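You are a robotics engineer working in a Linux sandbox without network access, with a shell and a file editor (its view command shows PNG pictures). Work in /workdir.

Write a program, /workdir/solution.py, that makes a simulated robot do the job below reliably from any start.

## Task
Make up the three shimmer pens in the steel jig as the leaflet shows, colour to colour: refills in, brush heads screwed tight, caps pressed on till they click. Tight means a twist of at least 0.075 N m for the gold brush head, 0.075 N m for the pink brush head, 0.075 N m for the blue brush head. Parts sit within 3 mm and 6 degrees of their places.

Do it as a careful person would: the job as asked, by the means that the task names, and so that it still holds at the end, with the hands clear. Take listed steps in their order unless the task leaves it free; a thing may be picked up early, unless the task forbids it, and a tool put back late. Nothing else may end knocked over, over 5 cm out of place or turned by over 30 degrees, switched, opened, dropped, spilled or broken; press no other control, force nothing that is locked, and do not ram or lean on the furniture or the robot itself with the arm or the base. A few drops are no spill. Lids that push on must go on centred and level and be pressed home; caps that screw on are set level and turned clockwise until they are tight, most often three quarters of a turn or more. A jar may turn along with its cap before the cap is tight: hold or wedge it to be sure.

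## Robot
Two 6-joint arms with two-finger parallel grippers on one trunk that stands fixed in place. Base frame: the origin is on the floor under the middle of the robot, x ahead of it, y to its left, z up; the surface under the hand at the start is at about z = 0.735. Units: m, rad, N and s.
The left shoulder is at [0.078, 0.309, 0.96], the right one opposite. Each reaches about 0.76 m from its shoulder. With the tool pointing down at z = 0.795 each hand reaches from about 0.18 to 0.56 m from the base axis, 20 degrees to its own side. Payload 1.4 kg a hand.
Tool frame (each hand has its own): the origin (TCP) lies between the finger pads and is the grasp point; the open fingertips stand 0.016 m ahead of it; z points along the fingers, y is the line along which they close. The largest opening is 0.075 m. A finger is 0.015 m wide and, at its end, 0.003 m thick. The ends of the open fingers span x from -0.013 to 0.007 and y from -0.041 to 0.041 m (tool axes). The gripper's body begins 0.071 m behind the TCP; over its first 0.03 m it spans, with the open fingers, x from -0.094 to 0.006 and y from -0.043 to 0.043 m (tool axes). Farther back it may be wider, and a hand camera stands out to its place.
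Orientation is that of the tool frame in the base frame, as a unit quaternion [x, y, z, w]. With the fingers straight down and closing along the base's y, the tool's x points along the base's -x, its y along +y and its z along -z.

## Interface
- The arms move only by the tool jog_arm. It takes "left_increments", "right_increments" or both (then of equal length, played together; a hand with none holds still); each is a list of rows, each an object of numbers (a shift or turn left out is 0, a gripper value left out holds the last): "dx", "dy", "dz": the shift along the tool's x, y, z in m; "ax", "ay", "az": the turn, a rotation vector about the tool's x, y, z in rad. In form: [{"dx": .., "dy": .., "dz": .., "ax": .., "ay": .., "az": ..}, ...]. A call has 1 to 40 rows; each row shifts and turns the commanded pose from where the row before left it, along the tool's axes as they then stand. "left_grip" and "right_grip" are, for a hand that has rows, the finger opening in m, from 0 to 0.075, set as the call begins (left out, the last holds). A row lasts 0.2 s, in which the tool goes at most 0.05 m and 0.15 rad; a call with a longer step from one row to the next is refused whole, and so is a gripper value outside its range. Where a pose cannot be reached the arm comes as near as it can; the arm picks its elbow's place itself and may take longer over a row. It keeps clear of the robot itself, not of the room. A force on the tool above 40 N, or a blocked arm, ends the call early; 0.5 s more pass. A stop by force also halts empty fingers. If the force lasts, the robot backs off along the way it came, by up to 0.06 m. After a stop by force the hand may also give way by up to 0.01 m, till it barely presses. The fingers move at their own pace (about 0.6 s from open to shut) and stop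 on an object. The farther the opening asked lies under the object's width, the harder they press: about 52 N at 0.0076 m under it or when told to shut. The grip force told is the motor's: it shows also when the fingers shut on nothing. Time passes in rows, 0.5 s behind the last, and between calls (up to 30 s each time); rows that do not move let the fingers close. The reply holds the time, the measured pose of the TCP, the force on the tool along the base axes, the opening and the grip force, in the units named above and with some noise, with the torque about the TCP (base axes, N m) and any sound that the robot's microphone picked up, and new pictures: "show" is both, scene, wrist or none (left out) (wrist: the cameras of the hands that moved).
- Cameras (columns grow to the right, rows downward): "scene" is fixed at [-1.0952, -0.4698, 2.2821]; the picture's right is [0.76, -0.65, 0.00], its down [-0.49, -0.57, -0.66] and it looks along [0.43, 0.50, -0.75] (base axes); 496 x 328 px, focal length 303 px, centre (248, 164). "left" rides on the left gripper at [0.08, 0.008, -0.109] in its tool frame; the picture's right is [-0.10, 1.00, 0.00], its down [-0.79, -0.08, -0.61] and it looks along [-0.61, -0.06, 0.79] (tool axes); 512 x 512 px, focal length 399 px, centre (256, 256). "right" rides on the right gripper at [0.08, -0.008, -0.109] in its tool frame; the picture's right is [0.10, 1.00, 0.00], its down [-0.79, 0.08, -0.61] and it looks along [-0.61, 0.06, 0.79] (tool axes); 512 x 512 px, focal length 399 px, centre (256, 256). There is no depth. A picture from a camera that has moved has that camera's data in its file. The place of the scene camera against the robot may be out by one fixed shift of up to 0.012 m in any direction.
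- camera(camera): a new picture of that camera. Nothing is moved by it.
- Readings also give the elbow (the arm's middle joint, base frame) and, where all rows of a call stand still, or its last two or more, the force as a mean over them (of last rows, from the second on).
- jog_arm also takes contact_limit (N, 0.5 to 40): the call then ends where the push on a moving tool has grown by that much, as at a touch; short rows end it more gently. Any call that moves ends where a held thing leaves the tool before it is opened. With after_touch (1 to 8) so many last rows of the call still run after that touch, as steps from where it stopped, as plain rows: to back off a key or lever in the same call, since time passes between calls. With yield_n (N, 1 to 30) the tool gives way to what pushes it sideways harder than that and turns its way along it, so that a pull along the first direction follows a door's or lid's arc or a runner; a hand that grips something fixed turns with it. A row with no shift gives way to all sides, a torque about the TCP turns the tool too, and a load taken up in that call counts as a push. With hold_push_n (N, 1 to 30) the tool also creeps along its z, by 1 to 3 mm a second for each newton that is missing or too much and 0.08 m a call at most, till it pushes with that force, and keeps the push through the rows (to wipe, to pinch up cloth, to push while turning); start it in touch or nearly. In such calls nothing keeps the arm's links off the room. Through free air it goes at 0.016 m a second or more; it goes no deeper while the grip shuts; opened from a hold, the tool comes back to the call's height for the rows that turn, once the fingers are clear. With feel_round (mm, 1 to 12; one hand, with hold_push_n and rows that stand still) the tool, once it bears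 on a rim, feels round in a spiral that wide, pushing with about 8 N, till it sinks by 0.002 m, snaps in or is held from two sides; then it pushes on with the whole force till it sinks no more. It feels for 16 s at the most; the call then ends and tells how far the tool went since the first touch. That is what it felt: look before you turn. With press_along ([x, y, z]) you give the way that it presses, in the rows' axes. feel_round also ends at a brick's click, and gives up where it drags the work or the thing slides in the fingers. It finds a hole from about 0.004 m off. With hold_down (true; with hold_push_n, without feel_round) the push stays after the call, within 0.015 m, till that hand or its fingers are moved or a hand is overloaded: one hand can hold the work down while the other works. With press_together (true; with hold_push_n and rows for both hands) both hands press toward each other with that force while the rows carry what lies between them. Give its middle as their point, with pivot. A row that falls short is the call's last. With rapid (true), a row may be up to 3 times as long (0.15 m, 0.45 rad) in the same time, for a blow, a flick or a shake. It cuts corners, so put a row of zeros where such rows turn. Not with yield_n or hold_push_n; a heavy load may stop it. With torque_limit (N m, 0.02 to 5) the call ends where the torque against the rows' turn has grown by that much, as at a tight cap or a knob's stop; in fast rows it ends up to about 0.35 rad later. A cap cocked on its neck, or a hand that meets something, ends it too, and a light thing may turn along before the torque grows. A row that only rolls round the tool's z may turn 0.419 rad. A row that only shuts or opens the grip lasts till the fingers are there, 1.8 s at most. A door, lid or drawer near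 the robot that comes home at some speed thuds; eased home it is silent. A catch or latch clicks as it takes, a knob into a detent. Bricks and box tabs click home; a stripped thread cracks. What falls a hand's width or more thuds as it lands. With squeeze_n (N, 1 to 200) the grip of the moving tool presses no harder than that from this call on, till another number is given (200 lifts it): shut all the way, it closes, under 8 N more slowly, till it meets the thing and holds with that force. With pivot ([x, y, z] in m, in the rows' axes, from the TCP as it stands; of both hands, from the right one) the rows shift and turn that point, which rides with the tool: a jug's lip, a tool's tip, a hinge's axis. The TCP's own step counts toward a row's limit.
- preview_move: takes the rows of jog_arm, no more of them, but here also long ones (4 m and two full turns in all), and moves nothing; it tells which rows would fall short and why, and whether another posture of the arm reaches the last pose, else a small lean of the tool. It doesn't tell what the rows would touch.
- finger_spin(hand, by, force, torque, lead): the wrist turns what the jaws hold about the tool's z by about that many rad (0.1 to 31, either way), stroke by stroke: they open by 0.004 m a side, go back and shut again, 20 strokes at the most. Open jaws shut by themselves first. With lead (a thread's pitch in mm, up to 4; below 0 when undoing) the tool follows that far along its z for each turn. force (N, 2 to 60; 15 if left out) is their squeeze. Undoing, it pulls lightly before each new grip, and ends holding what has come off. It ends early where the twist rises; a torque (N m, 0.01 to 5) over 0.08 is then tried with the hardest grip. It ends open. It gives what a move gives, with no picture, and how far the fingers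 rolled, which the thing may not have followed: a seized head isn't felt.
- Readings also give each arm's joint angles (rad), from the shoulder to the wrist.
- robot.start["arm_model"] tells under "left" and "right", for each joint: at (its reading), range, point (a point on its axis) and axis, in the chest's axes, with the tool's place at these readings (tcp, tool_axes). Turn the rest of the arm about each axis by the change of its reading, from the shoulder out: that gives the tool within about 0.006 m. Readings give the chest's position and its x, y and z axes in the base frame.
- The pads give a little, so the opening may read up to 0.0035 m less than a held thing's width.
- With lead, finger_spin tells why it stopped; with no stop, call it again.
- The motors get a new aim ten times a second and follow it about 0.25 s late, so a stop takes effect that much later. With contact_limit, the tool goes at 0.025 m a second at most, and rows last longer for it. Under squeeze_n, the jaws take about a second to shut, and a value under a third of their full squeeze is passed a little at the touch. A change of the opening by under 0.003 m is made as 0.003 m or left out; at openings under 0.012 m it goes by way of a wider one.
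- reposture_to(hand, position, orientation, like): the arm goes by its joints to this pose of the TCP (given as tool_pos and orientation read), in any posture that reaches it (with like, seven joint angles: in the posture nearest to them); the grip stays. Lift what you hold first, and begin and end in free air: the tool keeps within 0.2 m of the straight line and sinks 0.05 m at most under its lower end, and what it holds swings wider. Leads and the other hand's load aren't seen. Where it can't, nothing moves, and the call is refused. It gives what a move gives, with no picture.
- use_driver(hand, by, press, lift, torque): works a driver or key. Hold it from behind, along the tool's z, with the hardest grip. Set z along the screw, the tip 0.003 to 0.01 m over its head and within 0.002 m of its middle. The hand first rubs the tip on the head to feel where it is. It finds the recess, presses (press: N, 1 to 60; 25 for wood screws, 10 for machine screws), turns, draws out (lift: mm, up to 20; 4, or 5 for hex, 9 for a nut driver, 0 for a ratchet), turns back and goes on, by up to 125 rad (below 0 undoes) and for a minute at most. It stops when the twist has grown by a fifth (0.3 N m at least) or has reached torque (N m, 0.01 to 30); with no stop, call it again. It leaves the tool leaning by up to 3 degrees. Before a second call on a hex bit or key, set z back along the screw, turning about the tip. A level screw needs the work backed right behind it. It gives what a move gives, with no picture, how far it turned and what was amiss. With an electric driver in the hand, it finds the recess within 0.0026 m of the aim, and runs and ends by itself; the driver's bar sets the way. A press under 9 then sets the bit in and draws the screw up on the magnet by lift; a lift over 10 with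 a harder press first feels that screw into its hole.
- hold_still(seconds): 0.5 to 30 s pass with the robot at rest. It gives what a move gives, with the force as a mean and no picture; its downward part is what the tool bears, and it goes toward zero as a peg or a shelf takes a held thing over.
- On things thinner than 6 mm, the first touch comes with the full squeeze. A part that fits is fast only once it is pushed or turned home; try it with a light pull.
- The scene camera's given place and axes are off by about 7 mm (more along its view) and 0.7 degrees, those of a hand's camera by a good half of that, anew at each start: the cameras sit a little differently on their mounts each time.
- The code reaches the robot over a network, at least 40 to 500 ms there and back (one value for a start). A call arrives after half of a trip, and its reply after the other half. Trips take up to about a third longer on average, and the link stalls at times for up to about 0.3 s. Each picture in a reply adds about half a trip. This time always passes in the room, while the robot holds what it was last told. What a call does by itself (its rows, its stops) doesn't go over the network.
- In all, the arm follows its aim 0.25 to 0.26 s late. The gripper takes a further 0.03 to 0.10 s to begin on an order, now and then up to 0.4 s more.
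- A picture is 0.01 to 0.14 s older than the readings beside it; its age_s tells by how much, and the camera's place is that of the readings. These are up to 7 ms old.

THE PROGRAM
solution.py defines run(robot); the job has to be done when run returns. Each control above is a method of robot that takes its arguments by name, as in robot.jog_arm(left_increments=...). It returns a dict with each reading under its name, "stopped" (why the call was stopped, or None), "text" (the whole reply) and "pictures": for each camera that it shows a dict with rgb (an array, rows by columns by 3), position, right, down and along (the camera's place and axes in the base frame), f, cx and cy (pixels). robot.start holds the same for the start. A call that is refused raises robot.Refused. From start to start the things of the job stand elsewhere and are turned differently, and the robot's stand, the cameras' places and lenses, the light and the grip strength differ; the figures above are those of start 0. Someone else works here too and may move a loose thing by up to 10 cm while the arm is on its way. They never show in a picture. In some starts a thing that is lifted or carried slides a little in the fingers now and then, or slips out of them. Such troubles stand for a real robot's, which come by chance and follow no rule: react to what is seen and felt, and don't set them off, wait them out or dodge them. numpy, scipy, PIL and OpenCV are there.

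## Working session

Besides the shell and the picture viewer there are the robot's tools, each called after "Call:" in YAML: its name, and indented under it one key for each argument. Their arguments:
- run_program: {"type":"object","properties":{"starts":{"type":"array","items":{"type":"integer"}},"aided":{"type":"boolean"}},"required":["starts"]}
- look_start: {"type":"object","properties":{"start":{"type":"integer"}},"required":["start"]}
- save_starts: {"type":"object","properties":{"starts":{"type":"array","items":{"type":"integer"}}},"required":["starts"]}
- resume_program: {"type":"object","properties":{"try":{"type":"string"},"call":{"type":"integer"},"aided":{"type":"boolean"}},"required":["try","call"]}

Start 0 reads:
time_s: 0.0
left_tool_pos: [0.2808, 0.4372, 0.9636]
left_orientation: [-0.004, 1.0, 0.001, -0.009]
left_ft_force: [0.8, -0.2, 0.4]
left_ft_torque: [0.03, 0.01, -0.02]
left_gripper_width: 0.0751
left_gripper_force: 0.0
left_joint angles: [-0.475, 0.115, 0.0, 1.773, 1.269, 1.58, -0.466]
left_elbow: [0.105, 0.3231, 1.2221]
right_tool_pos: [0.2405, -0.4885, 0.9641]
right_orientation: [0.005, 1.0, -0.001, -0.006]
right_ft_force: [0.2, -0.7, 0.2]
right_ft_torque: [-0.01, 0.03, -0.03]
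right_gripper_width: 0.0751
right_gripper_force: 0.1
right_joint angles: [-0.695, 0.091, 0.0, 1.796, 1.264, 1.58, -0.684]
right_elbow: [0.0939, -0.3279, 1.223]
chest position: [-0.0001, -0.0002, 0.9599]
chest axes: [[1.0, 0.0, 0.0], [0.0, 1.0, 0.0], [0.0, 0.0, 1.0]]
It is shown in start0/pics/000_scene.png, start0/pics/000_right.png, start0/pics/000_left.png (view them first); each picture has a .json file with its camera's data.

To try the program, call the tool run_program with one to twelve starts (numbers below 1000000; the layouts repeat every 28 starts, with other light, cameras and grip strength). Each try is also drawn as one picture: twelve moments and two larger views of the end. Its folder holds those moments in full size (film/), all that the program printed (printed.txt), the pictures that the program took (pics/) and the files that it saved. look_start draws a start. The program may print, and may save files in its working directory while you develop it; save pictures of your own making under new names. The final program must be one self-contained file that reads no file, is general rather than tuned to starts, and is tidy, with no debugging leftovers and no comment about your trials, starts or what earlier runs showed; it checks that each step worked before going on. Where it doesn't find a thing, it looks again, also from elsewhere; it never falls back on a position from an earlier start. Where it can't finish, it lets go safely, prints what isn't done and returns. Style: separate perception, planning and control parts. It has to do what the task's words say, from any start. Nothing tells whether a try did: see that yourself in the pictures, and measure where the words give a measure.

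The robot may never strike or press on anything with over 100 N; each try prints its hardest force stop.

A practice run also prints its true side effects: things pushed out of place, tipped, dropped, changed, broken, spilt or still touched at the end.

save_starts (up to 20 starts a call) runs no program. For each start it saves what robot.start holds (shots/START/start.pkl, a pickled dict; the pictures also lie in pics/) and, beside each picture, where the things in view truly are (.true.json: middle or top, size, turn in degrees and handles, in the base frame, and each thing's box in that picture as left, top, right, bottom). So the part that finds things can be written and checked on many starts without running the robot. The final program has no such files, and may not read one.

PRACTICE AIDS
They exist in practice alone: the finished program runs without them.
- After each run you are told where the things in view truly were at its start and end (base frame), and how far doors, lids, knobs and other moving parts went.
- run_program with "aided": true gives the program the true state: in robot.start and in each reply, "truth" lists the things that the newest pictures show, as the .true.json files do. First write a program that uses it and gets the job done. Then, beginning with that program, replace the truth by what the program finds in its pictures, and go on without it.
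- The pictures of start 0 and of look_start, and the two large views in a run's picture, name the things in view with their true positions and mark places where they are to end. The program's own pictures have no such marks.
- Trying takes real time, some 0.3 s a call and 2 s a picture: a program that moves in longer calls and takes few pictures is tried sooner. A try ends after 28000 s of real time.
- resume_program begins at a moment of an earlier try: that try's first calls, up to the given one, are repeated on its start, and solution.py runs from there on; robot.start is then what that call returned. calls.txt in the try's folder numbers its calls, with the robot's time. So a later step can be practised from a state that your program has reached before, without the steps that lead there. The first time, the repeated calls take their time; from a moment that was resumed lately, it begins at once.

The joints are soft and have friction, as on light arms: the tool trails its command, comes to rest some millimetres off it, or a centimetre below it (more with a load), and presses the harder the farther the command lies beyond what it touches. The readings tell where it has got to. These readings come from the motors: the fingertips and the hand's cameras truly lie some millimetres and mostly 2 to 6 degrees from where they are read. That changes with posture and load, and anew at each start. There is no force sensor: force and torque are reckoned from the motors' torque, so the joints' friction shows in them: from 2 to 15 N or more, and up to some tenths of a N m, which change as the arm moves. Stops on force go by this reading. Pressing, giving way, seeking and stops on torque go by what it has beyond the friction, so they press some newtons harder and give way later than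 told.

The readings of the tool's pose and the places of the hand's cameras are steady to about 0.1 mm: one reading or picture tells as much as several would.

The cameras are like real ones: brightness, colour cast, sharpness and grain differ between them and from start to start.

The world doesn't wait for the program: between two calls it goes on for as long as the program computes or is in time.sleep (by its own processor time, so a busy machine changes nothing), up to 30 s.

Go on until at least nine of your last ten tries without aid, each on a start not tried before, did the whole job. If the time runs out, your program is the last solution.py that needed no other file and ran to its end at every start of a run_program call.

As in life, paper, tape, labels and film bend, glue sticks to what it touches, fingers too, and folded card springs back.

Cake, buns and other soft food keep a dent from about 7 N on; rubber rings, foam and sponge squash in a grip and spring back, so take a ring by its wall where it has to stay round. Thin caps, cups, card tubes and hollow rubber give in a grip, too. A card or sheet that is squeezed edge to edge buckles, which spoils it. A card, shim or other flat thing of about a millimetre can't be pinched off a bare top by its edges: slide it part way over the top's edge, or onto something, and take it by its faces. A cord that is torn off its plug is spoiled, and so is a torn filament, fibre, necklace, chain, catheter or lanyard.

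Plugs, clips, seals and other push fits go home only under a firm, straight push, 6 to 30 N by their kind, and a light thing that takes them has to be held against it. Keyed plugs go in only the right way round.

```bash
cd /workdir; ls -laR . | head -50; cat start0/pics/*.json; nproc; free -g; python3 -V
```

```text
.:
total 16
drwxr-xr-x  4 agent agent 4096 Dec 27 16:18 .
drwxr-xr-x 22 root  root  4096 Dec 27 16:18 ..
drwxr-xr-x  2 agent agent 4096 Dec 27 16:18 pics
drwxr-xr-x  3 agent agent 4096 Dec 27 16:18 start0

./pics:
total 8
drwxr-xr-x 2 agent agent 4096 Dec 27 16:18 .
drwxr-xr-x 4 agent agent 4096 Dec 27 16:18 ..

./start0:
total 12
drwxr-xr-x 3 agent agent 4096 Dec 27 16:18 .
drwxr-xr-x 4 agent agent 4096 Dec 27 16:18 ..
drwxr-xr-x 2 agent agent 4096 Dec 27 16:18 pics

./start0/pics:
total 928
drwxr-xr-x 2 agent agent   4096 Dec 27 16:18 .
drwxr-xr-x 3 agent agent   4096 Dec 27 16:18 ..
-rw-r--r-- 1 agent agent    198 Jan  1  1970 000_left.json
-rw-r--r-- 1 agent agent 340705 Jan  1  1970 000_left.png
-rw-r--r-- 1 agent agent    197 Jan  1  1970 000_right.json
-rw-r--r-- 1 agent agent 289501 Jan  1  1970 000_right.png
-rw-r--r-- 1 agent agent    199 Jan  1  1970 000_scene.json
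-rw-r--r-- 1 agent agent 294141 Jan  1  1970 000_scene.png
{"position": [0.2022, 0.444, 1.0745], "right": [0.0886, 0.9961, -0.0022], "down": [0.7981, -0.0696, 0.5985], "along": [0.596, -0.0548, -0.8011], "f": 399.1, "cx": 256.0, "cy": 256.0, "age_s": 0.034}{"position": [0.161, -0.4966, 1.075], "right": [-0.0873, 0.9962, -0.0017], "down": [0.7956, 0.0708, 0.6016], "along": [0.5994, 0.0511, -0.7987], "f": 399.1, "cx": 256.0, "cy": 256.0, "age_s": 0.04}{"position": [-1.0952, -0.4698, 2.2821], "right": [0.7606, -0.6492, 0.0], "down": [-0.4884, -0.5722, -0.6588], "along": [0.4277, 0.5011, -0.7523], "f": 303.2, "cx": 248.0, "cy": 164.0, "age_s": 0.02}2
               total        used        free      shared  buff/cache   available
Mem:               3           0           3           0           0           3
Swap:              0           0           0
Python 3.13.15
```

View /workdir/start0/pics/000_scene.png

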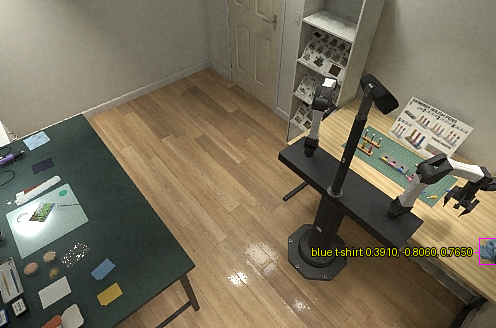

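View /workdir/start0/pics/000_right.png

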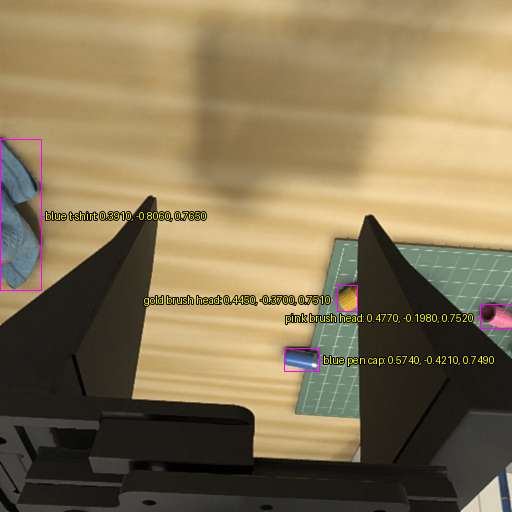

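View /workdir/start0/pics/000_left.png

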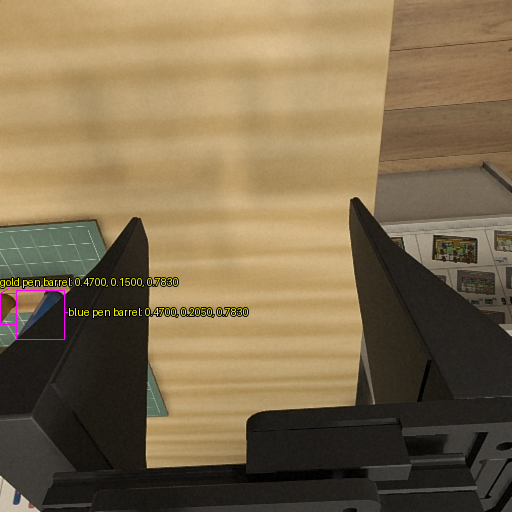

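Call:
save_starts:
  starts: [0,1,2,3,4,5,6,7,8,9,10,11,12,13]

```text
shots/0: start.pkl, pics/000_scene.true.json, pics/000_right.true.json, pics/000_left.true.json
shots/1: start.pkl, pics/000_scene.true.json, pics/000_right.true.json, pics/000_left.true.json
shots/2: start.pkl, pics/000_scene.true.json, pics/000_right.true.json, pics/000_left.true.json
shots/3: start.pkl, pics/000_scene.true.json, pics/000_right.true.json, pics/000_left.true.json
shots/4: start.pkl, pics/000_scene.true.json, pics/000_right.true.json, pics/000_left.true.json
shots/5: start.pkl, pics/000_scene.true.json, pics/000_right.true.json, pics/000_left.true.json
shots/6: start.pkl, pics/000_scene.true.json, pics/000_right.true.json, pics/000_left.true.json
shots/7: start.pkl, pics/000_scene.true.json, pics/000_right.true.json, pics/000_left.true.json
shots/8: start.pkl, pics/000_scene.true.json, pics/000_right.true.json, pics/000_left.true.json
shots/9: start.pkl, pics/000_scene.true.json, pics/000_right.true.json, pics/000_left.true.json
shots/10: start.pkl, pics/000_scene.true.json, pics/000_right.true.json, pics/000_left.true.json
shots/11: start.pkl, pics/000_scene.true.json, pics/000_right.true.json, pics/000_left.true.json
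shots/12: start.pkl, pics/000_scene.true.json, pics/000_right.true.json, pics/000_left.true.json
shots/13: start.pkl, pics/000_scene.true.json, pics/000_right.true.json, pics/000_left.true.json
```

Call:
look_start:
  start: 1

```text
time_s: 0.0
left_tool_pos: [0.2726, 0.4457, 0.9879]
left_orientation: [-0.005, 1.0, 0.003, -0.006]
left_ft_force: [-0.8, -0.3, 0.2]
left_ft_torque: [0.04, -0.01, -0.03]
left_gripper_width: 0.0749
left_gripper_force: 0.2
left_joint angles: [-0.513, 0.096, 0.0, 1.695, 1.36, 1.581, -0.501]
left_elbow: [0.099, 0.3218, 1.223]
right_tool_pos: [0.334, -0.2095, 0.9662]
right_orientation: [-0.003, 1.0, 0.004, -0.001]
right_ft_force: [0.0, -0.4, 0.2]
right_ft_torque: [0.01, 0.04, 0.01]
right_gripper_width: 0.0749
right_gripper_force: 0.1
right_joint angles: [0.272, 0.223, 0.0, 1.632, 1.285, 1.562, 0.267]
right_elbow: [0.1349, -0.279, 1.2169]
chest position: [-0.0001, 0.0004, 0.96]
chest axes: [[1.0, 0.0, 0.0], [0.0, 1.0, 0.0], [0.0, 0.0, 1.0]]
pictures: runs/002_start1/pics/000_scene.png, runs/002_start1/pics/000_right.png, runs/002_start1/pics/000_left.png
```

```bash
cd /workdir; for f in shots/0/pics/*.true.json shots/1/pics/*.true.json; do echo $f; cat $f; echo; done; python3 -c "
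import pickle
s=pickle.load(open('shots/0/start.pkl','rb'))
for k,v in s.items():
    if k=='pictures':
        for c,p in v.items(): print(c,{a:(b if a!='rgb' else b.shape) for a,b in p.items()})
    else: print(k,repr(v))
"; pip list 2>/dev/null
```

```text
shots/0/pics/000_left.true.json
{"time_s": 0.0, "things": [{"name": "gold pen barrel", "centre": [0.47, 0.15, 0.783], "size": [0.018, 0.021, 0.085], "yaw": -90.0, "tilt": 0, "foot_top_z": [0.741, 0.826], "box": [0, 293, 16, 324]}, {"name": "blue pen barrel", "centre": [0.47, 0.205, 0.783], "size": [0.018, 0.021, 0.085], "yaw": -90.0, "tilt": 0, "foot_top_z": [0.741, 0.826], "box": [16, 290, 64, 339]}, {"name": "gold brush head", "centre": [0.445, -0.37, 0.751], "size": [0.022, 0.022, 0.057], "yaw": -128.0, "tilt": 90, "foot_top_z": [0.738, 0.765]}, {"name": "pink brush head", "centre": [0.477, -0.198, 0.752], "size": [0.022, 0.022, 0.057], "yaw": 161.0, "tilt": 90, "foot_top_z": [0.737, 0.767]}, {"name": "blue pen cap", "centre": [0.574, -0.421, 0.749], "size": [0.022, 0.022, 0.043], "yaw": -140.0, "tilt": 102, "foot_top_z": [0.732, 0.767]}, {"name": "blue t-shirt", "centre": [0.391, -0.806, 0.765], "corners": [[0.302, -0.828, 0.809], [0.462, -0.911, 0.737], [0.484, -0.758, 0.736], [0.293, -0.73, 0.753]], "top_z": 0.835, "own_corners": [[0.359, -0.818, 0.744], [0.385, -0.825, 0.736], [0.449, -0.893, 0.736], [0.364, -0.707, 0.737]], "lies_open": 0.21, "neck": [0.435, -0.79, 0.737]}]}
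shots/0/pics/000_right.true.json
{"time_s": 0.0, "things": [{"name": "gold pen barrel", "centre": [0.47, 0.15, 0.783], "size": [0.018, 0.021, 0.085], "yaw": -90.0, "tilt": 0, "foot_top_z": [0.741, 0.826]}, {"name": "blue pen barrel", "centre": [0.47, 0.205, 0.783], "size": [0.018, 0.021, 0.085], "yaw": -90.0, "tilt": 0, "foot_top_z": [0.741, 0.826]}, {"name": "gold brush head", "centre": [0.445, -0.37, 0.751], "size": [0.022, 0.022, 0.057], "yaw": -128.0, "tilt": 90, "foot_top_z": [0.738, 0.765], "box": [337, 285, 357, 311]}, {"name": "pink brush head", "centre": [0.477, -0.198, 0.752], "size": [0.022, 0.022, 0.057], "yaw": 161.0, "tilt": 90, "foot_top_z": [0.737, 0.767], "box": [480, 304, 512, 328]}, {"name": "blue pen cap", "centre": [0.574, -0.421, 0.749], "size": [0.022, 0.022, 0.043], "yaw": -140.0, "tilt": 102, "foot_top_z": [0.732, 0.767], "box": [284, 348, 319, 371]}, {"name": "blue t-shirt", "centre": [0.391, -0.806, 0.765], "corners": [[0.302, -0.828, 0.809], [0.462, -0.911, 0.737], [0.484, -0.758, 0.736], [0.293, -0.73, 0.753]], "top_z": 0.835, "own_corners": [[0.359, -0.818, 0.744], [0.385, -0.825, 0.736], [0.449, -0.893, 0.736], [0.364, -0.707, 0.737]], "lies_open": 0.21, "neck": [0.435, -0.79, 0.737], "box": [0, 139, 41, 290]}]}
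shots/0/pics/000_scene.true.json
{"time_s": 0.0, "things": [{"name": "gold pen barrel", "centre": [0.47, 0.15, 0.783], "size": [0.018, 0.021, 0.085], "yaw": -90.0, "tilt": 0, "foot_top_z": [0.741, 0.826]}, {"name": "blue pen barrel", "centre": [0.47, 0.205, 0.783], "size": [0.018, 0.021, 0.085], "yaw": -90.0, "tilt": 0, "foot_top_z": [0.741, 0.826]}, {"name": "gold brush head", "centre": [0.445, -0.37, 0.751], "size": [0.022, 0.022, 0.057], "yaw": -128.0, "tilt": 90, "foot_top_z": [0.738, 0.765]}, {"name": "pink brush head", "centre": [0.477, -0.198, 0.752], "size": [0.022, 0.022, 0.057], "yaw": 161.0, "tilt": 90, "foot_top_z": [0.737, 0.767]}, {"name": "blue pen cap", "centre": [0.574, -0.421, 0.749], "size": [0.022, 0.022, 0.043], "yaw": -140.0, "tilt": 102, "foot_top_z": [0.732, 0.767]}, {"name": "blue t-shirt", "centre": [0.391, -0.806, 0.765], "corners": [[0.302, -0.828, 0.809], [0.462, -0.911, 0.737], [0.484, -0.758, 0.736], [0.293, -0.73, 0.753]], "top_z": 0.835, "own_corners": [[0.359, -0.818, 0.744], [0.385, -0.825, 0.736], [0.449, -0.893, 0.736], [0.364, -0.707, 0.737]], "lies_open": 0.21, "neck": [0.435, -0.79, 0.737], "box": [479, 238, 496, 264]}]}
shots/1/pics/000_left.true.json
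{"time_s": 0.0, "things": [{"name": "gold pen barrel", "centre": [0.47, 0.2, 0.783], "size": [0.018, 0.021, 0.085], "yaw": -90.0, "tilt": 0, "foot_top_z": [0.741, 0.826], "box": [2, 247, 55, 304]}, {"name": "gold shimmer refill", "centre": [0.57, 0.145, 0.783], "size": [0.01, 0.01, 0.085], "yaw": -90.0, "tilt": 0, "foot_top_z": [0.741, 0.826], "box": [0, 317, 25, 357]}, {"name": "pink pen barrel", "centre": [0.47, 0.145, 0.783], "size": [0.018, 0.021, 0.085], "yaw": -90.0, "tilt": 0, "foot_top_z": [0.741, 0.826], "box": [0, 248, 5, 261]}, {"name": "blue pen barrel", "centre": [0.47, 0.255, 0.783], "size": [0.018, 0.021, 0.085], "yaw": -90.0, "tilt": 0, "foot_top_z": [0.741, 0.826], "box": [59, 250, 104, 308]}, {"name": "gold brush head", "centre": [0.538, -0.283, 0.752], "size": [0.022, 0.022, 0.057], "yaw": -138.0, "tilt": 90, "foot_top_z": [0.741, 0.763]}, {"name": "gold pen cap", "centre": [0.578, -0.289, 0.752], "size": [0.022, 0.022, 0.043], "yaw": 150.0, "tilt": 90, "foot_top_z": [0.741, 0.763]}, {"name": "pink brush head", "centre": [0.318, -0.143, 0.743], "size": [0.022, 0.022, 0.057], "yaw": -45.0, "tilt": 106, "foot_top_z": [0.725, 0.762]}, {"name": "pink pen cap", "centre": [0.597, -0.438, 0.746], "size": [0.022, 0.022, 0.043], "yaw": -99.0, "tilt": 90, "foot_top_z": [0.731, 0.761]}, {"name": "blue brush head", "centre": [0.41, -0.264, 0.752], "size": [0.022, 0.022, 0.057], "yaw": -161.0, "tilt": 90, "foot_top_z": [0.741, 0.763]}, {"name": "blue pen cap", "centre": [0.627, -0.261, 0.752], "size": [0.022, 0.022, 0.043], "yaw": -143.0, "tilt": 90, "foot_top_z": [0.741, 0.763]}, {"name": "steel pen jig", "centre": [0.505, -0.02, 0.756], "size": [0.19, 0.064, 0.03], "yaw": -90.0, "tilt": 0, "foot_top_z": [0.741, 0.771]}, {"name": "green project board", "centre": [0.555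, -0.02, 0.749], "size": [0.68, 0.33, 0.028], "yaw": -90.0, "tilt": 0, "foot_top_z": [0.735, 0.763], "box": [0, 179, 176, 388]}]}
shots/1/pics/000_right.true.json
{"time_s": 0.0, "things": [{"name": "gold pen barrel", "centre": [0.47, 0.2, 0.783], "size": [0.018, 0.021, 0.085], "yaw": -90.0, "tilt": 0, "foot_top_z": [0.741, 0.826]}, {"name": "gold shimmer refill", "centre": [0.57, 0.145, 0.783], "size": [0.01, 0.01, 0.085], "yaw": -90.0, "tilt": 0, "foot_top_z": [0.741, 0.826]}, {"name": "pink pen barrel", "centre": [0.47, 0.145, 0.783], "size": [0.018, 0.021, 0.085], "yaw": -90.0, "tilt": 0, "foot_top_z": [0.741, 0.826]}, {"name": "blue pen barrel", "centre": [0.47, 0.255, 0.783], "size": [0.018, 0.021, 0.085], "yaw": -90.0, "tilt": 0, "foot_top_z": [0.741, 0.826]}, {"name": "gold brush head", "centre": [0.538, -0.283, 0.752], "size": [0.022, 0.022, 0.057], "yaw": -138.0, "tilt": 90, "foot_top_z": [0.741, 0.763], "box": [151, 253, 198, 284]}, {"name": "gold pen cap", "centre": [0.578, -0.289, 0.752], "size": [0.022, 0.022, 0.043], "yaw": 150.0, "tilt": 90, "foot_top_z": [0.741, 0.763], "box": [145, 280, 187, 301]}, {"name": "pink brush head", "centre": [0.318, -0.143, 0.743], "size": [0.022, 0.022, 0.057], "yaw": -45.0, "tilt": 106, "foot_top_z": [0.725, 0.762], "box": [317, 8, 392, 71]}, {"name": "pink pen cap", "centre": [0.597, -0.438, 0.746], "size": [0.022, 0.022, 0.043], "yaw": -99.0, "tilt": 90, "foot_top_z": [0.731, 0.761], "box": [24, 270, 46, 291]}, {"name": "blue brush head", "centre": [0.41, -0.264, 0.752], "size": [0.022, 0.022, 0.057], "yaw": -161.0, "tilt": 90, "foot_top_z": [0.741, 0.763], "box": [171, 122, 212, 188]}, {"name": "blue pen cap", "centre": [0.627, -0.261, 0.752], "size": [0.022, 0.022, 0.043], "yaw": -143.0, "tilt": 90, "foot_top_z": [0.741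, 0.763], "box": [179, 303, 204, 339]}, {"name": "steel pen jig", "centre": [0.505, -0.02, 0.756], "size": [0.19, 0.064, 0.03], "yaw": -90.0, "tilt": 0, "foot_top_z": [0.741, 0.771], "box": [326, 222, 512, 299]}, {"name": "green project board", "centre": [0.555, -0.02, 0.749], "size": [0.68, 0.33, 0.028], "yaw": -90.0, "tilt": 0, "foot_top_z": [0.735, 0.763], "box": [72, 113, 512, 370]}]}
shots/1/pics/000_scene.true.json
{"time_s": 0.0, "things": [{"name": "gold pen barrel", "centre": [0.47, 0.2, 0.783], "size": [0.018, 0.021, 0.085], "yaw": -90.0, "tilt": 0, "foot_top_z": [0.741, 0.826]}, {"name": "gold shimmer refill", "centre": [0.57, 0.145, 0.783], "size": [0.01, 0.01, 0.085], "yaw": -90.0, "tilt": 0, "foot_top_z": [0.741, 0.826]}, {"name": "pink pen barrel", "centre": [0.47, 0.145, 0.783], "size": [0.018, 0.021, 0.085], "yaw": -90.0, "tilt": 0, "foot_top_z": [0.741, 0.826]}, {"name": "blue pen barrel", "centre": [0.47, 0.255, 0.783], "size": [0.018, 0.021, 0.085], "yaw": -90.0, "tilt": 0, "foot_top_z": [0.741, 0.826]}, {"name": "gold brush head", "centre": [0.538, -0.283, 0.752], "size": [0.022, 0.022, 0.057], "yaw": -138.0, "tilt": 90, "foot_top_z": [0.741, 0.763]}, {"name": "gold pen cap", "centre": [0.578, -0.289, 0.752], "size": [0.022, 0.022, 0.043], "yaw": 150.0, "tilt": 90, "foot_top_z": [0.741, 0.763]}, {"name": "pink brush head", "centre": [0.318, -0.143, 0.743], "size": [0.022, 0.022, 0.057], "yaw": -45.0, "tilt": 106, "foot_top_z": [0.725, 0.762]}, {"name": "pink pen cap", "centre": [0.597, -0.438, 0.746], "size": [0.022, 0.022, 0.043], "yaw": -99.0, "tilt": 90, "foot_top_z": [0.731, 0.761]}, {"name": "blue brush head", "centre": [0.41, -0.264, 0.752], "size": [0.022, 0.022, 0.057], "yaw": -161.0, "tilt": 90, "foot_top_z": [0.741, 0.763]}, {"name": "blue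 pen cap", "centre": [0.627, -0.261, 0.752], "size": [0.022, 0.022, 0.043], "yaw": -143.0, "tilt": 90, "foot_top_z": [0.741, 0.763]}, {"name": "steel pen jig", "centre": [0.505, -0.02, 0.756], "size": [0.19, 0.064, 0.03], "yaw": -90.0, "tilt": 0, "foot_top_z": [0.741, 0.771], "box": [361, 166, 391, 181]}, {"name": "green project board", "centre": [0.555, -0.02, 0.749], "size": [0.68, 0.33, 0.028], "yaw": -90.0, "tilt": 0, "foot_top_z": [0.735, 0.763], "box": [327, 153, 436, 202]}]}
stopped None
text 'time_s: 0.0\nleft_tool_pos: [0.2808, 0.4372, 0.9636]\nleft_orientation: [-0.004, 1.0, 0.001, -0.009]\nleft_ft_force: [0.8, -0.2, 0.4]\nleft_ft_torque: [0.03, 0.01, -0.02]\nleft_gripper_width: 0.0751\nleft_gripper_force: 0.0\nleft_joint angles: [-0.475, 0.115, 0.0, 1.773, 1.269, 1.58, -0.466]\nleft_elbow: [0.105, 0.3231, 1.2221]\nright_tool_pos: [0.2405, -0.4885, 0.9641]\nright_orientation: [0.005, 1.0, -0.001, -0.006]\nright_ft_force: [0.2, -0.7, 0.2]\nright_ft_torque: [-0.01, 0.03, -0.03]\nright_gripper_width: 0.0751\nright_gripper_force: 0.1\nright_joint angles: [-0.695, 0.091, 0.0, 1.796, 1.264, 1.58, -0.684]\nright_elbow: [0.0939, -0.3279, 1.223]\nchest position: [-0.0001, -0.0002, 0.9599]\nchest axes: [[1.0, 0.0, 0.0], [0.0, 1.0, 0.0], [0.0, 0.0, 1.0]]'
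time_s 0.0
left_tool_pos [0.2808, 0.4372, 0.9636]
left_orientation [-0.004, 1.0, 0.001, -0.009]
left_ft_force [0.8, -0.2, 0.4]
left_ft_torque [0.03, 0.01, -0.02]
left_gripper_width 0.0751
left_gripper_force 0.0
left_joint angles [-0.475, 0.115, 0.0, 1.773, 1.269, 1.58, -0.466]
left_elbow [0.105, 0.3231, 1.2221]
right_tool_pos [0.2405, -0.4885, 0.9641]
right_orientation [0.005, 1.0, -0.001, -0.006]
right_ft_force [0.2, -0.7, 0.2]
right_ft_torque [-0.01, 0.03, -0.03]
right_gripper_width 0.0751
right_gripper_force 0.1
right_joint angles [-0.695, 0.091, 0.0, 1.796, 1.264, 1.58, -0.684]
right_elbow [0.0939, -0.3279, 1.223]
chest position [-0.0001, -0.0002, 0.9599]
chest axes [[1.0, 0.0, 0.0], [0.0, 1.0, 0.0], [0.0, 0.0, 1.0]]
scene {'position': array([-1.0952, -0.4698,  2.2821]), 'right': array([ 0.7606, -0.6492,  0.    ]), 'down': array([-0.4884, -0.5722, -0.6588]), 'along': array([ 0.4277,  0.5011, -0.7523]), 'f': 303.2, 'cx': 248.0, 'cy': 164.0, 'age_s': 0.02, 'rgb': (328, 496, 3)}
right {'position': array([ 0.161 , -0.4966,  1.075 ]), 'right': array([-0.0873,  0.9962, -0.0017]), 'down': array([0.7956, 0.0708, 0.6016]), 'along': array([ 0.5994,  0.0511, -0.7987]), 'f': 399.1, 'cx': 256.0, 'cy': 256.0, 'age_s': 0.04, 'rgb': (512, 512, 3)}
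left {'position': array([0.2022, 0.444 , 1.0745]), 'right': array([ 0.0886,  0.9961, -0.0022]), 'down': array([ 0.7981, -0.0696,  0.5985]), 'along': array([ 0.596 , -0.0548, -0.8011]), 'f': 399.1, 'cx': 256.0, 'cy': 256.0, 'age_s': 0.034, 'rgb': (512, 512, 3)}
arm_model {'left': {'at': [-0.47456, 0.11467, 0.0, 1.77308, 1.26833, 1.579, -0.46583], 'range': [[-2.58309, 3.01942], [-1.53589, 2.05949], [0.0, 0.0], [0.03491, 3.05433], [-1.53589, 1.53589], [0.03491, 3.10669], [-2.05949, 2.05949]], 'point': [[0.06, 0.3, -0.0409], [0.0778, 0.3091, 0.0], [0.0778, 0.3091, 0.0], [0.1047, 0.3229, 0.2623], [0.3284, 0.4379, 0.2429], [0.3625, 0.4554, 0.1683], [0.3268, 0.4374, 0.1336]], 'axis': [[0.0, 0.0, -1.0], [-0.457, 0.8895, 0.0], [0.0, 0.0, 0.0], [-0.457, 0.8895, 0.0], [-0.457, 0.8895, 0.0], [0.8894, 0.457, -0.0144], [0.0166, -0.0008, 0.9999]], 'slides': [False, False, False, False, False, False, False], 'tcp': [0.2807, 0.4371, 0.0034], 'tool_axes': [[-0.9998, -0.0088, 0.0166], [-0.0088, 1.0, 0.0009], [-0.0166, 0.0008, -0.9999]]}, 'right': {'at': [-0.69464, 0.09111, 0.0, 1.79559, 1.26362, 1.5797, -0.68417], 'range': [[-2.58309, 3.01942], [-1.53589, 2.05949], [0.0, 0.0], [0.03491, 3.05433], [-1.53589, 1.53589], [0.03491, 3.10669], [-2.05949, 2.05949]], 'point': [[0.06, -0.3, -0.0409], [0.0754, -0.3128, 0.0], [0.0754, -0.3128, 0.0], [0.0939, -0.3282, 0.2629], [0.2871, -0.4892, 0.2438], [0.3169, -0.514, 0.1695], [0.2861, -0.4888, 0.1345]], 'axis': [[0.0, 0.0, 1.0], [0.6401, 0.7683, 0.0], [0.0, 0.0, 0.0], [0.6401, 0.7683, 0.0], [0.6401, 0.7683, 0.0], [-0.7683, 0.64, 0.0087], [-0.0124, -0.0012, -0.9999]], 'slides': [False, False, False, False, False, False, False], 'tcp': [0.2405, -0.4885, 0.0041], 'tool_axes': [[-0.9999, 0.0104, 0.0124], [0.0104, 0.9999, -0.0014], [-0.0124, -0.0012, -0.9999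]]}}
```

View /workdir/runs/002_start1/pics/000_right.png

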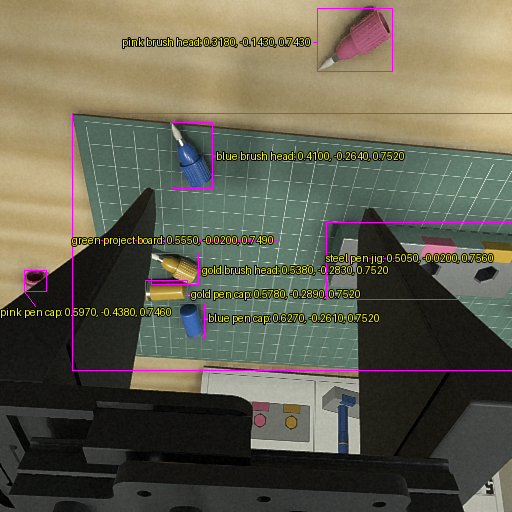

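View /workdir/runs/002_start1/pics/000_scene.png

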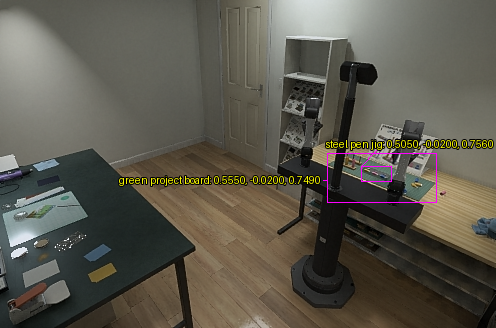

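Call:
save_starts:
  starts: [14,15,16,17,18,19,20,21,22,23,24,25,26,27]

```text
shots/14: start.pkl, pics/000_scene.true.json, pics/000_right.true.json, pics/000_left.true.json
shots/15: start.pkl, pics/000_scene.true.json, pics/000_right.true.json, pics/000_left.true.json
shots/16: start.pkl, pics/000_scene.true.json, pics/000_right.true.json, pics/000_left.true.json
shots/17: start.pkl, pics/000_scene.true.json, pics/000_right.true.json, pics/000_left.true.json
shots/18: start.pkl, pics/000_scene.true.json, pics/000_right.true.json, pics/000_left.true.json
shots/19: start.pkl, pics/000_scene.true.json, pics/000_right.true.json, pics/000_left.true.json
shots/20: start.pkl, pics/000_scene.true.json, pics/000_right.true.json, pics/000_left.true.json
shots/21: start.pkl, pics/000_scene.true.json, pics/000_right.true.json, pics/000_left.true.json
shots/22: start.pkl, pics/000_scene.true.json, pics/000_right.true.json, pics/000_left.true.json
shots/23: start.pkl, pics/000_scene.true.json, pics/000_right.true.json, pics/000_left.true.json
shots/24: start.pkl, pics/000_scene.true.json, pics/000_right.true.json, pics/000_left.true.json
shots/25: start.pkl, pics/000_scene.true.json, pics/000_right.true.json, pics/000_left.true.json
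shots/26: start.pkl, pics/000_scene.true.json, pics/000_right.true.json, pics/000_left.true.json
shots/27: start.pkl, pics/000_scene.true.json, pics/000_right.true.json, pics/000_left.true.json
```

```bash
mkdir -p /workdir/dev; cd /workdir; cat > dev/lib0.py <<'E'
import numpy as np, pickle
from scipy.spatial.transform import Rotation as Rot
np.set_printoptions(precision=4, suppress=True, linewidth=160)
DOWN = np.array([[-1,0,0],[0,1,0],[0,0,-1.]])
def Rz(a): return Rot.from_rotvec([0,0,a]).as_matrix()
def Ry(a): return Rot.from_rotvec([0,a,0]).as_matrix()
def Rx(a): return Rot.from_rotvec([a,0,0]).as_matrix()
class Arm:
    def __init__(s, robot, side):
        s.robot, s.side = robot, side
        s.last = robot.start
        s.p, s.R = s.meas()
    def meas(s):
        return np.array(s.last[s.side+'_tool_pos']), Rot.from_quat(s.last[s.side+'_orientation']).as_matrix()
    def rows(s, p, R, step=0.04, astep=0.13, still=0):
        p=np.array(p,float)
        rv = Rot.from_matrix(s.R.T@R).as_rotvec()
        n = max(1,int(np.ceil(max(np.linalg.norm(p-s.p)/step, np.linalg.norm(rv)/astep))))
        out=[]; Rc=s.R
        for i in range(n):
            d = Rc.T@(p-s.p)/n
            out.append(dict(dx=d[0],dy=d[1],dz=d[2],ax=rv[0]/n,ay=rv[1]/n,az=rv[2]/n))
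            Rc = Rc@Rot.from_rotvec(rv/n).as_matrix()
        out += [dict(dx=0.)]*still
        return [{k:float(v) for k,v in r.items()} for r in out]
    def go(s,p,R=None,grip=None,step=0.04,astep=0.13,still=0,verbose=True,**kw):
        if R is None: R=s.R
        a={s.side+'_increments':s.rows(p,R,step,astep,still)}
        if grip is not None: a[s.side+'_grip']=grip
        s.last=s.robot.jog_arm(**a,**kw)
        s.p,s.R=np.array(p,float),R
        pm,Rm=s.meas()
        if verbose: print(s.side,'t',s.last['time_s'],'cmd',s.p,'err',(pm-s.p)*1000,np.degrees(Rot.from_matrix(Rm@R.T).as_rotvec()),'F',s.last[s.side+'_ft_force'],'q',s.last[s.side+'_joint angles'],s.last['stopped'])
        return s.last
E
cat > dev/e1.py <<'E'
def run(robot):
    L=Arm(robot,'left'); R=Arm(robot,'right')
    log=[]
    def shot(a):
        r=robot.camera(camera=a.side); log.append(r); return r
    r=R.go([0.38,-0.15,0.98],Rz(0.2)@Ry(-0.5)@DOWN); print(r['text'])
    r=shot(R); print(r['text'], r.keys())
    R.go([0.50,-0.08,0.92],Rz(0.0)@Ry(-0.7)@DOWN); shot(R)
    R.go([0.55,-0.08,0.86],Rz(0.0)@Ry(-0.9)@DOWN); shot(R)
    R.go([0.55,0.02,0.86],Rz(0.0)@Ry(-0.9)@DOWN); shot(R)
    R.go([0.55,-0.2,0.86],Rz(0.0)@Ry(-0.9)@DOWN); shot(R)
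    R.go([0.42,-0.08,0.85],DOWN); shot(R)
    R.go([0.45,-0.25,0.92],DOWN); shot(R)
    L.go([0.42,0.15,0.92],DOWN); shot(L)
    L.go([0.45,0.15,0.87],DOWN); shot(L)
    L.go([0.40,0.15,0.87],Ry(-0.7)@DOWN); shot(L)
    pickle.dump(log,open('log.pkl','wb'))
E
cat dev/lib0.py dev/e1.py > solution.py
```

```text
(no output)
```

Call:
run_program:
  starts: [0]
  aided: true

```text
start 0: the program ran to its end; ended at 19 s after 20 calls; force stops 0; side effects: none; picture: runs/004_start0/film.png
truly, at the start (base frame, m): gold pen barrel middle [0.47, 0.15, 0.783], turned -90.0 degrees; blue pen barrel middle [0.47, 0.205, 0.783], turned -90.0 degrees; gold brush head middle [0.445, -0.37, 0.751], turned -128.0 degrees; pink brush head middle [0.477, -0.198, 0.752], turned 161.0 degrees; blue pen cap middle [0.574, -0.421, 0.749], turned -140.0 degrees; blue t-shirt middle [0.391, -0.806, 0.765], its own corners (two of the hem, then the upper outer ends) [[0.359, -0.818, 0.744], [0.385, -0.825, 0.736], [0.449, -0.893, 0.736], [0.364, -0.707, 0.737]], the middle of its top edge [0.435, -0.79, 0.737], 21% lying open
truly, at the end (base frame, m): gold pen barrel middle [0.47, 0.15, 0.783], turned -90.0 degrees; gold shimmer refill middle [0.57, 0.095, 0.783], turned -90.0 degrees; pink pen barrel middle [0.47, 0.095, 0.783], turned -90.0 degrees; pink shimmer refill middle [0.57, 0.205, 0.783], turned -90.0 degrees; blue pen barrel middle [0.47, 0.205, 0.783], turned -90.0 degrees; blue shimmer refill middle [0.57, 0.15, 0.783], turned -90.0 degrees; gold brush head middle [0.445, -0.37, 0.751], turned -128.0 degrees; gold pen cap middle [0.614, -0.19, 0.751], turned 175.0 degrees; pink brush head middle [0.477, -0.198, 0.752], turned 161.0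 degrees; pink pen cap middle [0.529, -0.22, 0.752], turned 50.0 degrees; blue brush head middle [0.447, -0.296, 0.752], turned 158.0 degrees; blue pen cap middle [0.574, -0.421, 0.749], turned -140.0 degrees; steel pen jig middle [0.505, -0.07, 0.756], turned -90.0 degrees; green project board middle [0.555, -0.07, 0.749], turned -90.0 degrees; shimmer pen leaflet middle [0.84, -0.081, 0.868], turned -92.0 degrees
right t 2.6 cmd [ 0.38 -0.15  0.98] err [-9.2 -2.9 -3.4] [0.063  1.7813 1.5147] F [-5.1, -4.0, -3.1] q [0.463, 0.014, 0.0, 1.848, 0.82, 1.672, 0.216] None
time_s: 2.6
left_tool_pos: [0.2807, 0.4373, 0.9636]
left_orientation: [-0.004, 1.0, 0.001, -0.009]
left_ft_force: [-0.2, 0.5, 0.7]
left_ft_torque: [-0.02, -0.02, -0.01]
left_gripper_width: 0.0751
left_gripper_force: 0.1
left_joint angles: [-0.475, 0.115, 0.0, 1.773, 1.269, 1.58, -0.466]
left_elbow: [0.105, 0.3231, 1.2221]
right_tool_pos: [0.3708, -0.1529, 0.9766]
right_orientation: [-0.109, 0.967, 0.03, 0.231]
right_ft_force: [-5.1, -4.0, -3.1]
right_ft_torque: [-0.02, 0.12, 0.07]
right_gripper_width: 0.0751
right_gripper_force: 0.0
right_joint angles: [0.463, 0.014, 0.0, 1.848, 0.82, 1.672, 0.216]
right_elbow: [0.081, -0.289, 1.2239]
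right joints allow a turn about the tool's z of: [1.92, -2.443]
chest position: [-0.0001, -0.0002, 0.9599]
chest axes: [[1.0, 0.0, 0.0], [0.0, 1.0, 0.0], [0.0, 0.0, 1.0]]
taken dict_keys(['stopped', 'text', 'taken', 'truth', 'pictures'])
right t 4.2 cmd [ 0.5  -0.08  0.92] err [-10.   -6.8  -5.8] [-0.5107  2.1864  1.399 ] F [-4.9, -4.3, -1.2] q [0.531, 0.45, 0.0, 1.616, 0.48, 1.878, 0.408] None
right t 5.3 cmd [ 0.55 -0.08  0.86] err [-15.6  -0.4  -6. ] [-0.2492  3.6645  0.5159] F [-1.0, 1.3, 1.1] q [0.522, 0.602, 0.0, 1.731, 0.042, 1.946, 0.358] None
right t 6.7 cmd [0.55 0.02 0.86] err [ 2.   5.8 10.8] [ 1.7154 -1.3073  1.7197] F [-7.2, -7.3, 0.7] q [0.689, 0.801, 0.0, 1.361, 0.161, 2.065, 0.454] None
right t 8.7 cmd [ 0.55 -0.2   0.86] err [ -3.1  -3.2 -12.4] [-0.4873  1.8716 -1.8905] F [6.7, 2.4, -1.4] q [0.255, 0.499, 0.0, 1.967, -0.169, 1.794, 0.182] None
right t 10.9 cmd [ 0.42 -0.08  0.85] err [ 8.5 -1.7  2.9] [ 0.3437 -2.7496  0.802 ] F [-8.7, -5.4, -0.9] q [0.494, 0.796, 0.0, 1.211, 1.087, 1.59, 0.48] None
right t 12.6 cmd [ 0.45 -0.25  0.92] err [  1.8  -0.5 -14.4] [-0.6875  0.9166 -1.6041] F [0.2, -0.5, -3.1] q [0.113, 0.703, 0.0, 1.173, 1.283, 1.58, 0.141] None
left t 15.2 cmd [0.42 0.15 0.92] err [ 2.  -1.2  2.4] [-0.9167 -1.1458 -1.1458] F [-7.3, 2.1, -1.6] q [0.356, 0.63, 0.0, 1.22, 1.267, 1.564, 0.337] None
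left t 16.4 cmd [0.45 0.15 0.87] err [-8.6 -0.1  2.3] [0.     1.2604 0.4583] F [-9.6, 2.7, -1.0] q [0.337, 0.782, 0.0, 1.169, 1.21, 1.564, 0.344] None
left t 18.3 cmd [0.4  0.15 0.87] err [-10.4   3.6  -9.3] [ 0.6769  3.8533 -0.8514] F [4.5, -1.4, -0.9] q [0.504, 0.131, 0.0, 2.262, 0.18, 1.859, 0.4] None
```

```bash
cd /workdir; ls -R runs/004_start0; cat runs/004_start0/calls.txt | cut -c1-200; cat > dev/mont.py <<'E'
import sys,cv2,numpy as np
def mont(files,out,cols=3,scale=1.0):
    ims=[cv2.imread(f) if isinstance(f,str) else f for f in files]
    ims=[cv2.resize(i,None,fx=scale,fy=scale,interpolation=cv2.INTER_CUBIC if scale>1 else cv2.INTER_AREA) for i in ims]
    h=max(i.shape[0] for i in ims); w=max(i.shape[1] for i in ims)
    rows=(len(ims)+cols-1)//cols
    M=np.zeros((rows*h,cols*w,3),np.uint8)
    for k,i in enumerate(ims):
        if isinstance(files[k],str): cv2.putText(i,files[k].split('/')[-1],(4,14),0,0.45,(0,0,255),1)
        M[k//cols*h:k//cols*h+i.shape[0],k%cols*w:k%cols*w+i.shape[1]]=i
    cv2.imwrite(out,M)
if __name__=='__main__':
    mont(sys.argv[4:],sys.argv[1],int(sys.argv[2]),float(sys.argv[3]))
E
python3 dev/mont.py /tmp/m.png 3 1 $(ls runs/004_start0/pics/*.png | tail -10 | head -6);  python3 dev/mont.py /tmp/m2.png 2 1.3 $(ls runs/004_start0/pics/*.png | tail -4)
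```

```text
runs/004_start0:
calls.txt
film
film.png
log.pkl
pics
printed.txt
solution.py

runs/004_start0/film:
00_0s.png
01_0s.png
02_5s.png
03_5s.png
04_5s.png
05_11s.png
06_11s.png
07_16s.png
08_16s.png
09_16s.png
10_19s.png
11_19s.png

runs/004_start0/pics:
000_left.json
000_left.png
000_right.json
000_right.png
000_scene.json
000_scene.png
002_right.json
002_right.png
004_right.json
004_right.png
007_right.json
007_right.png
009_right.json
009_right.png
011_right.json
011_right.png
014_right.json
014_right.png
016_right.json
016_right.png
018_left.json
018_left.png
021_left.json
021_left.png
023_left.json
023_left.png
1 2.6 s jog_arm
2 2.7 s camera
3 4.2 s jog_arm
4 4.3 s camera
5 5.3 s jog_arm
6 5.4 s camera
7 6.7 s jog_arm
8 6.8 s camera
9 8.7 s jog_arm
10 8.8 s camera
11 10.9 s jog_arm
12 11.0 s camera
13 12.6 s jog_arm
14 12.7 s camera
15 15.2 s jog_arm
16 15.3 s camera
17 16.4 s jog_arm
18 16.5 s camera
19 18.3 s jog_arm
20 18.5 s camera
```

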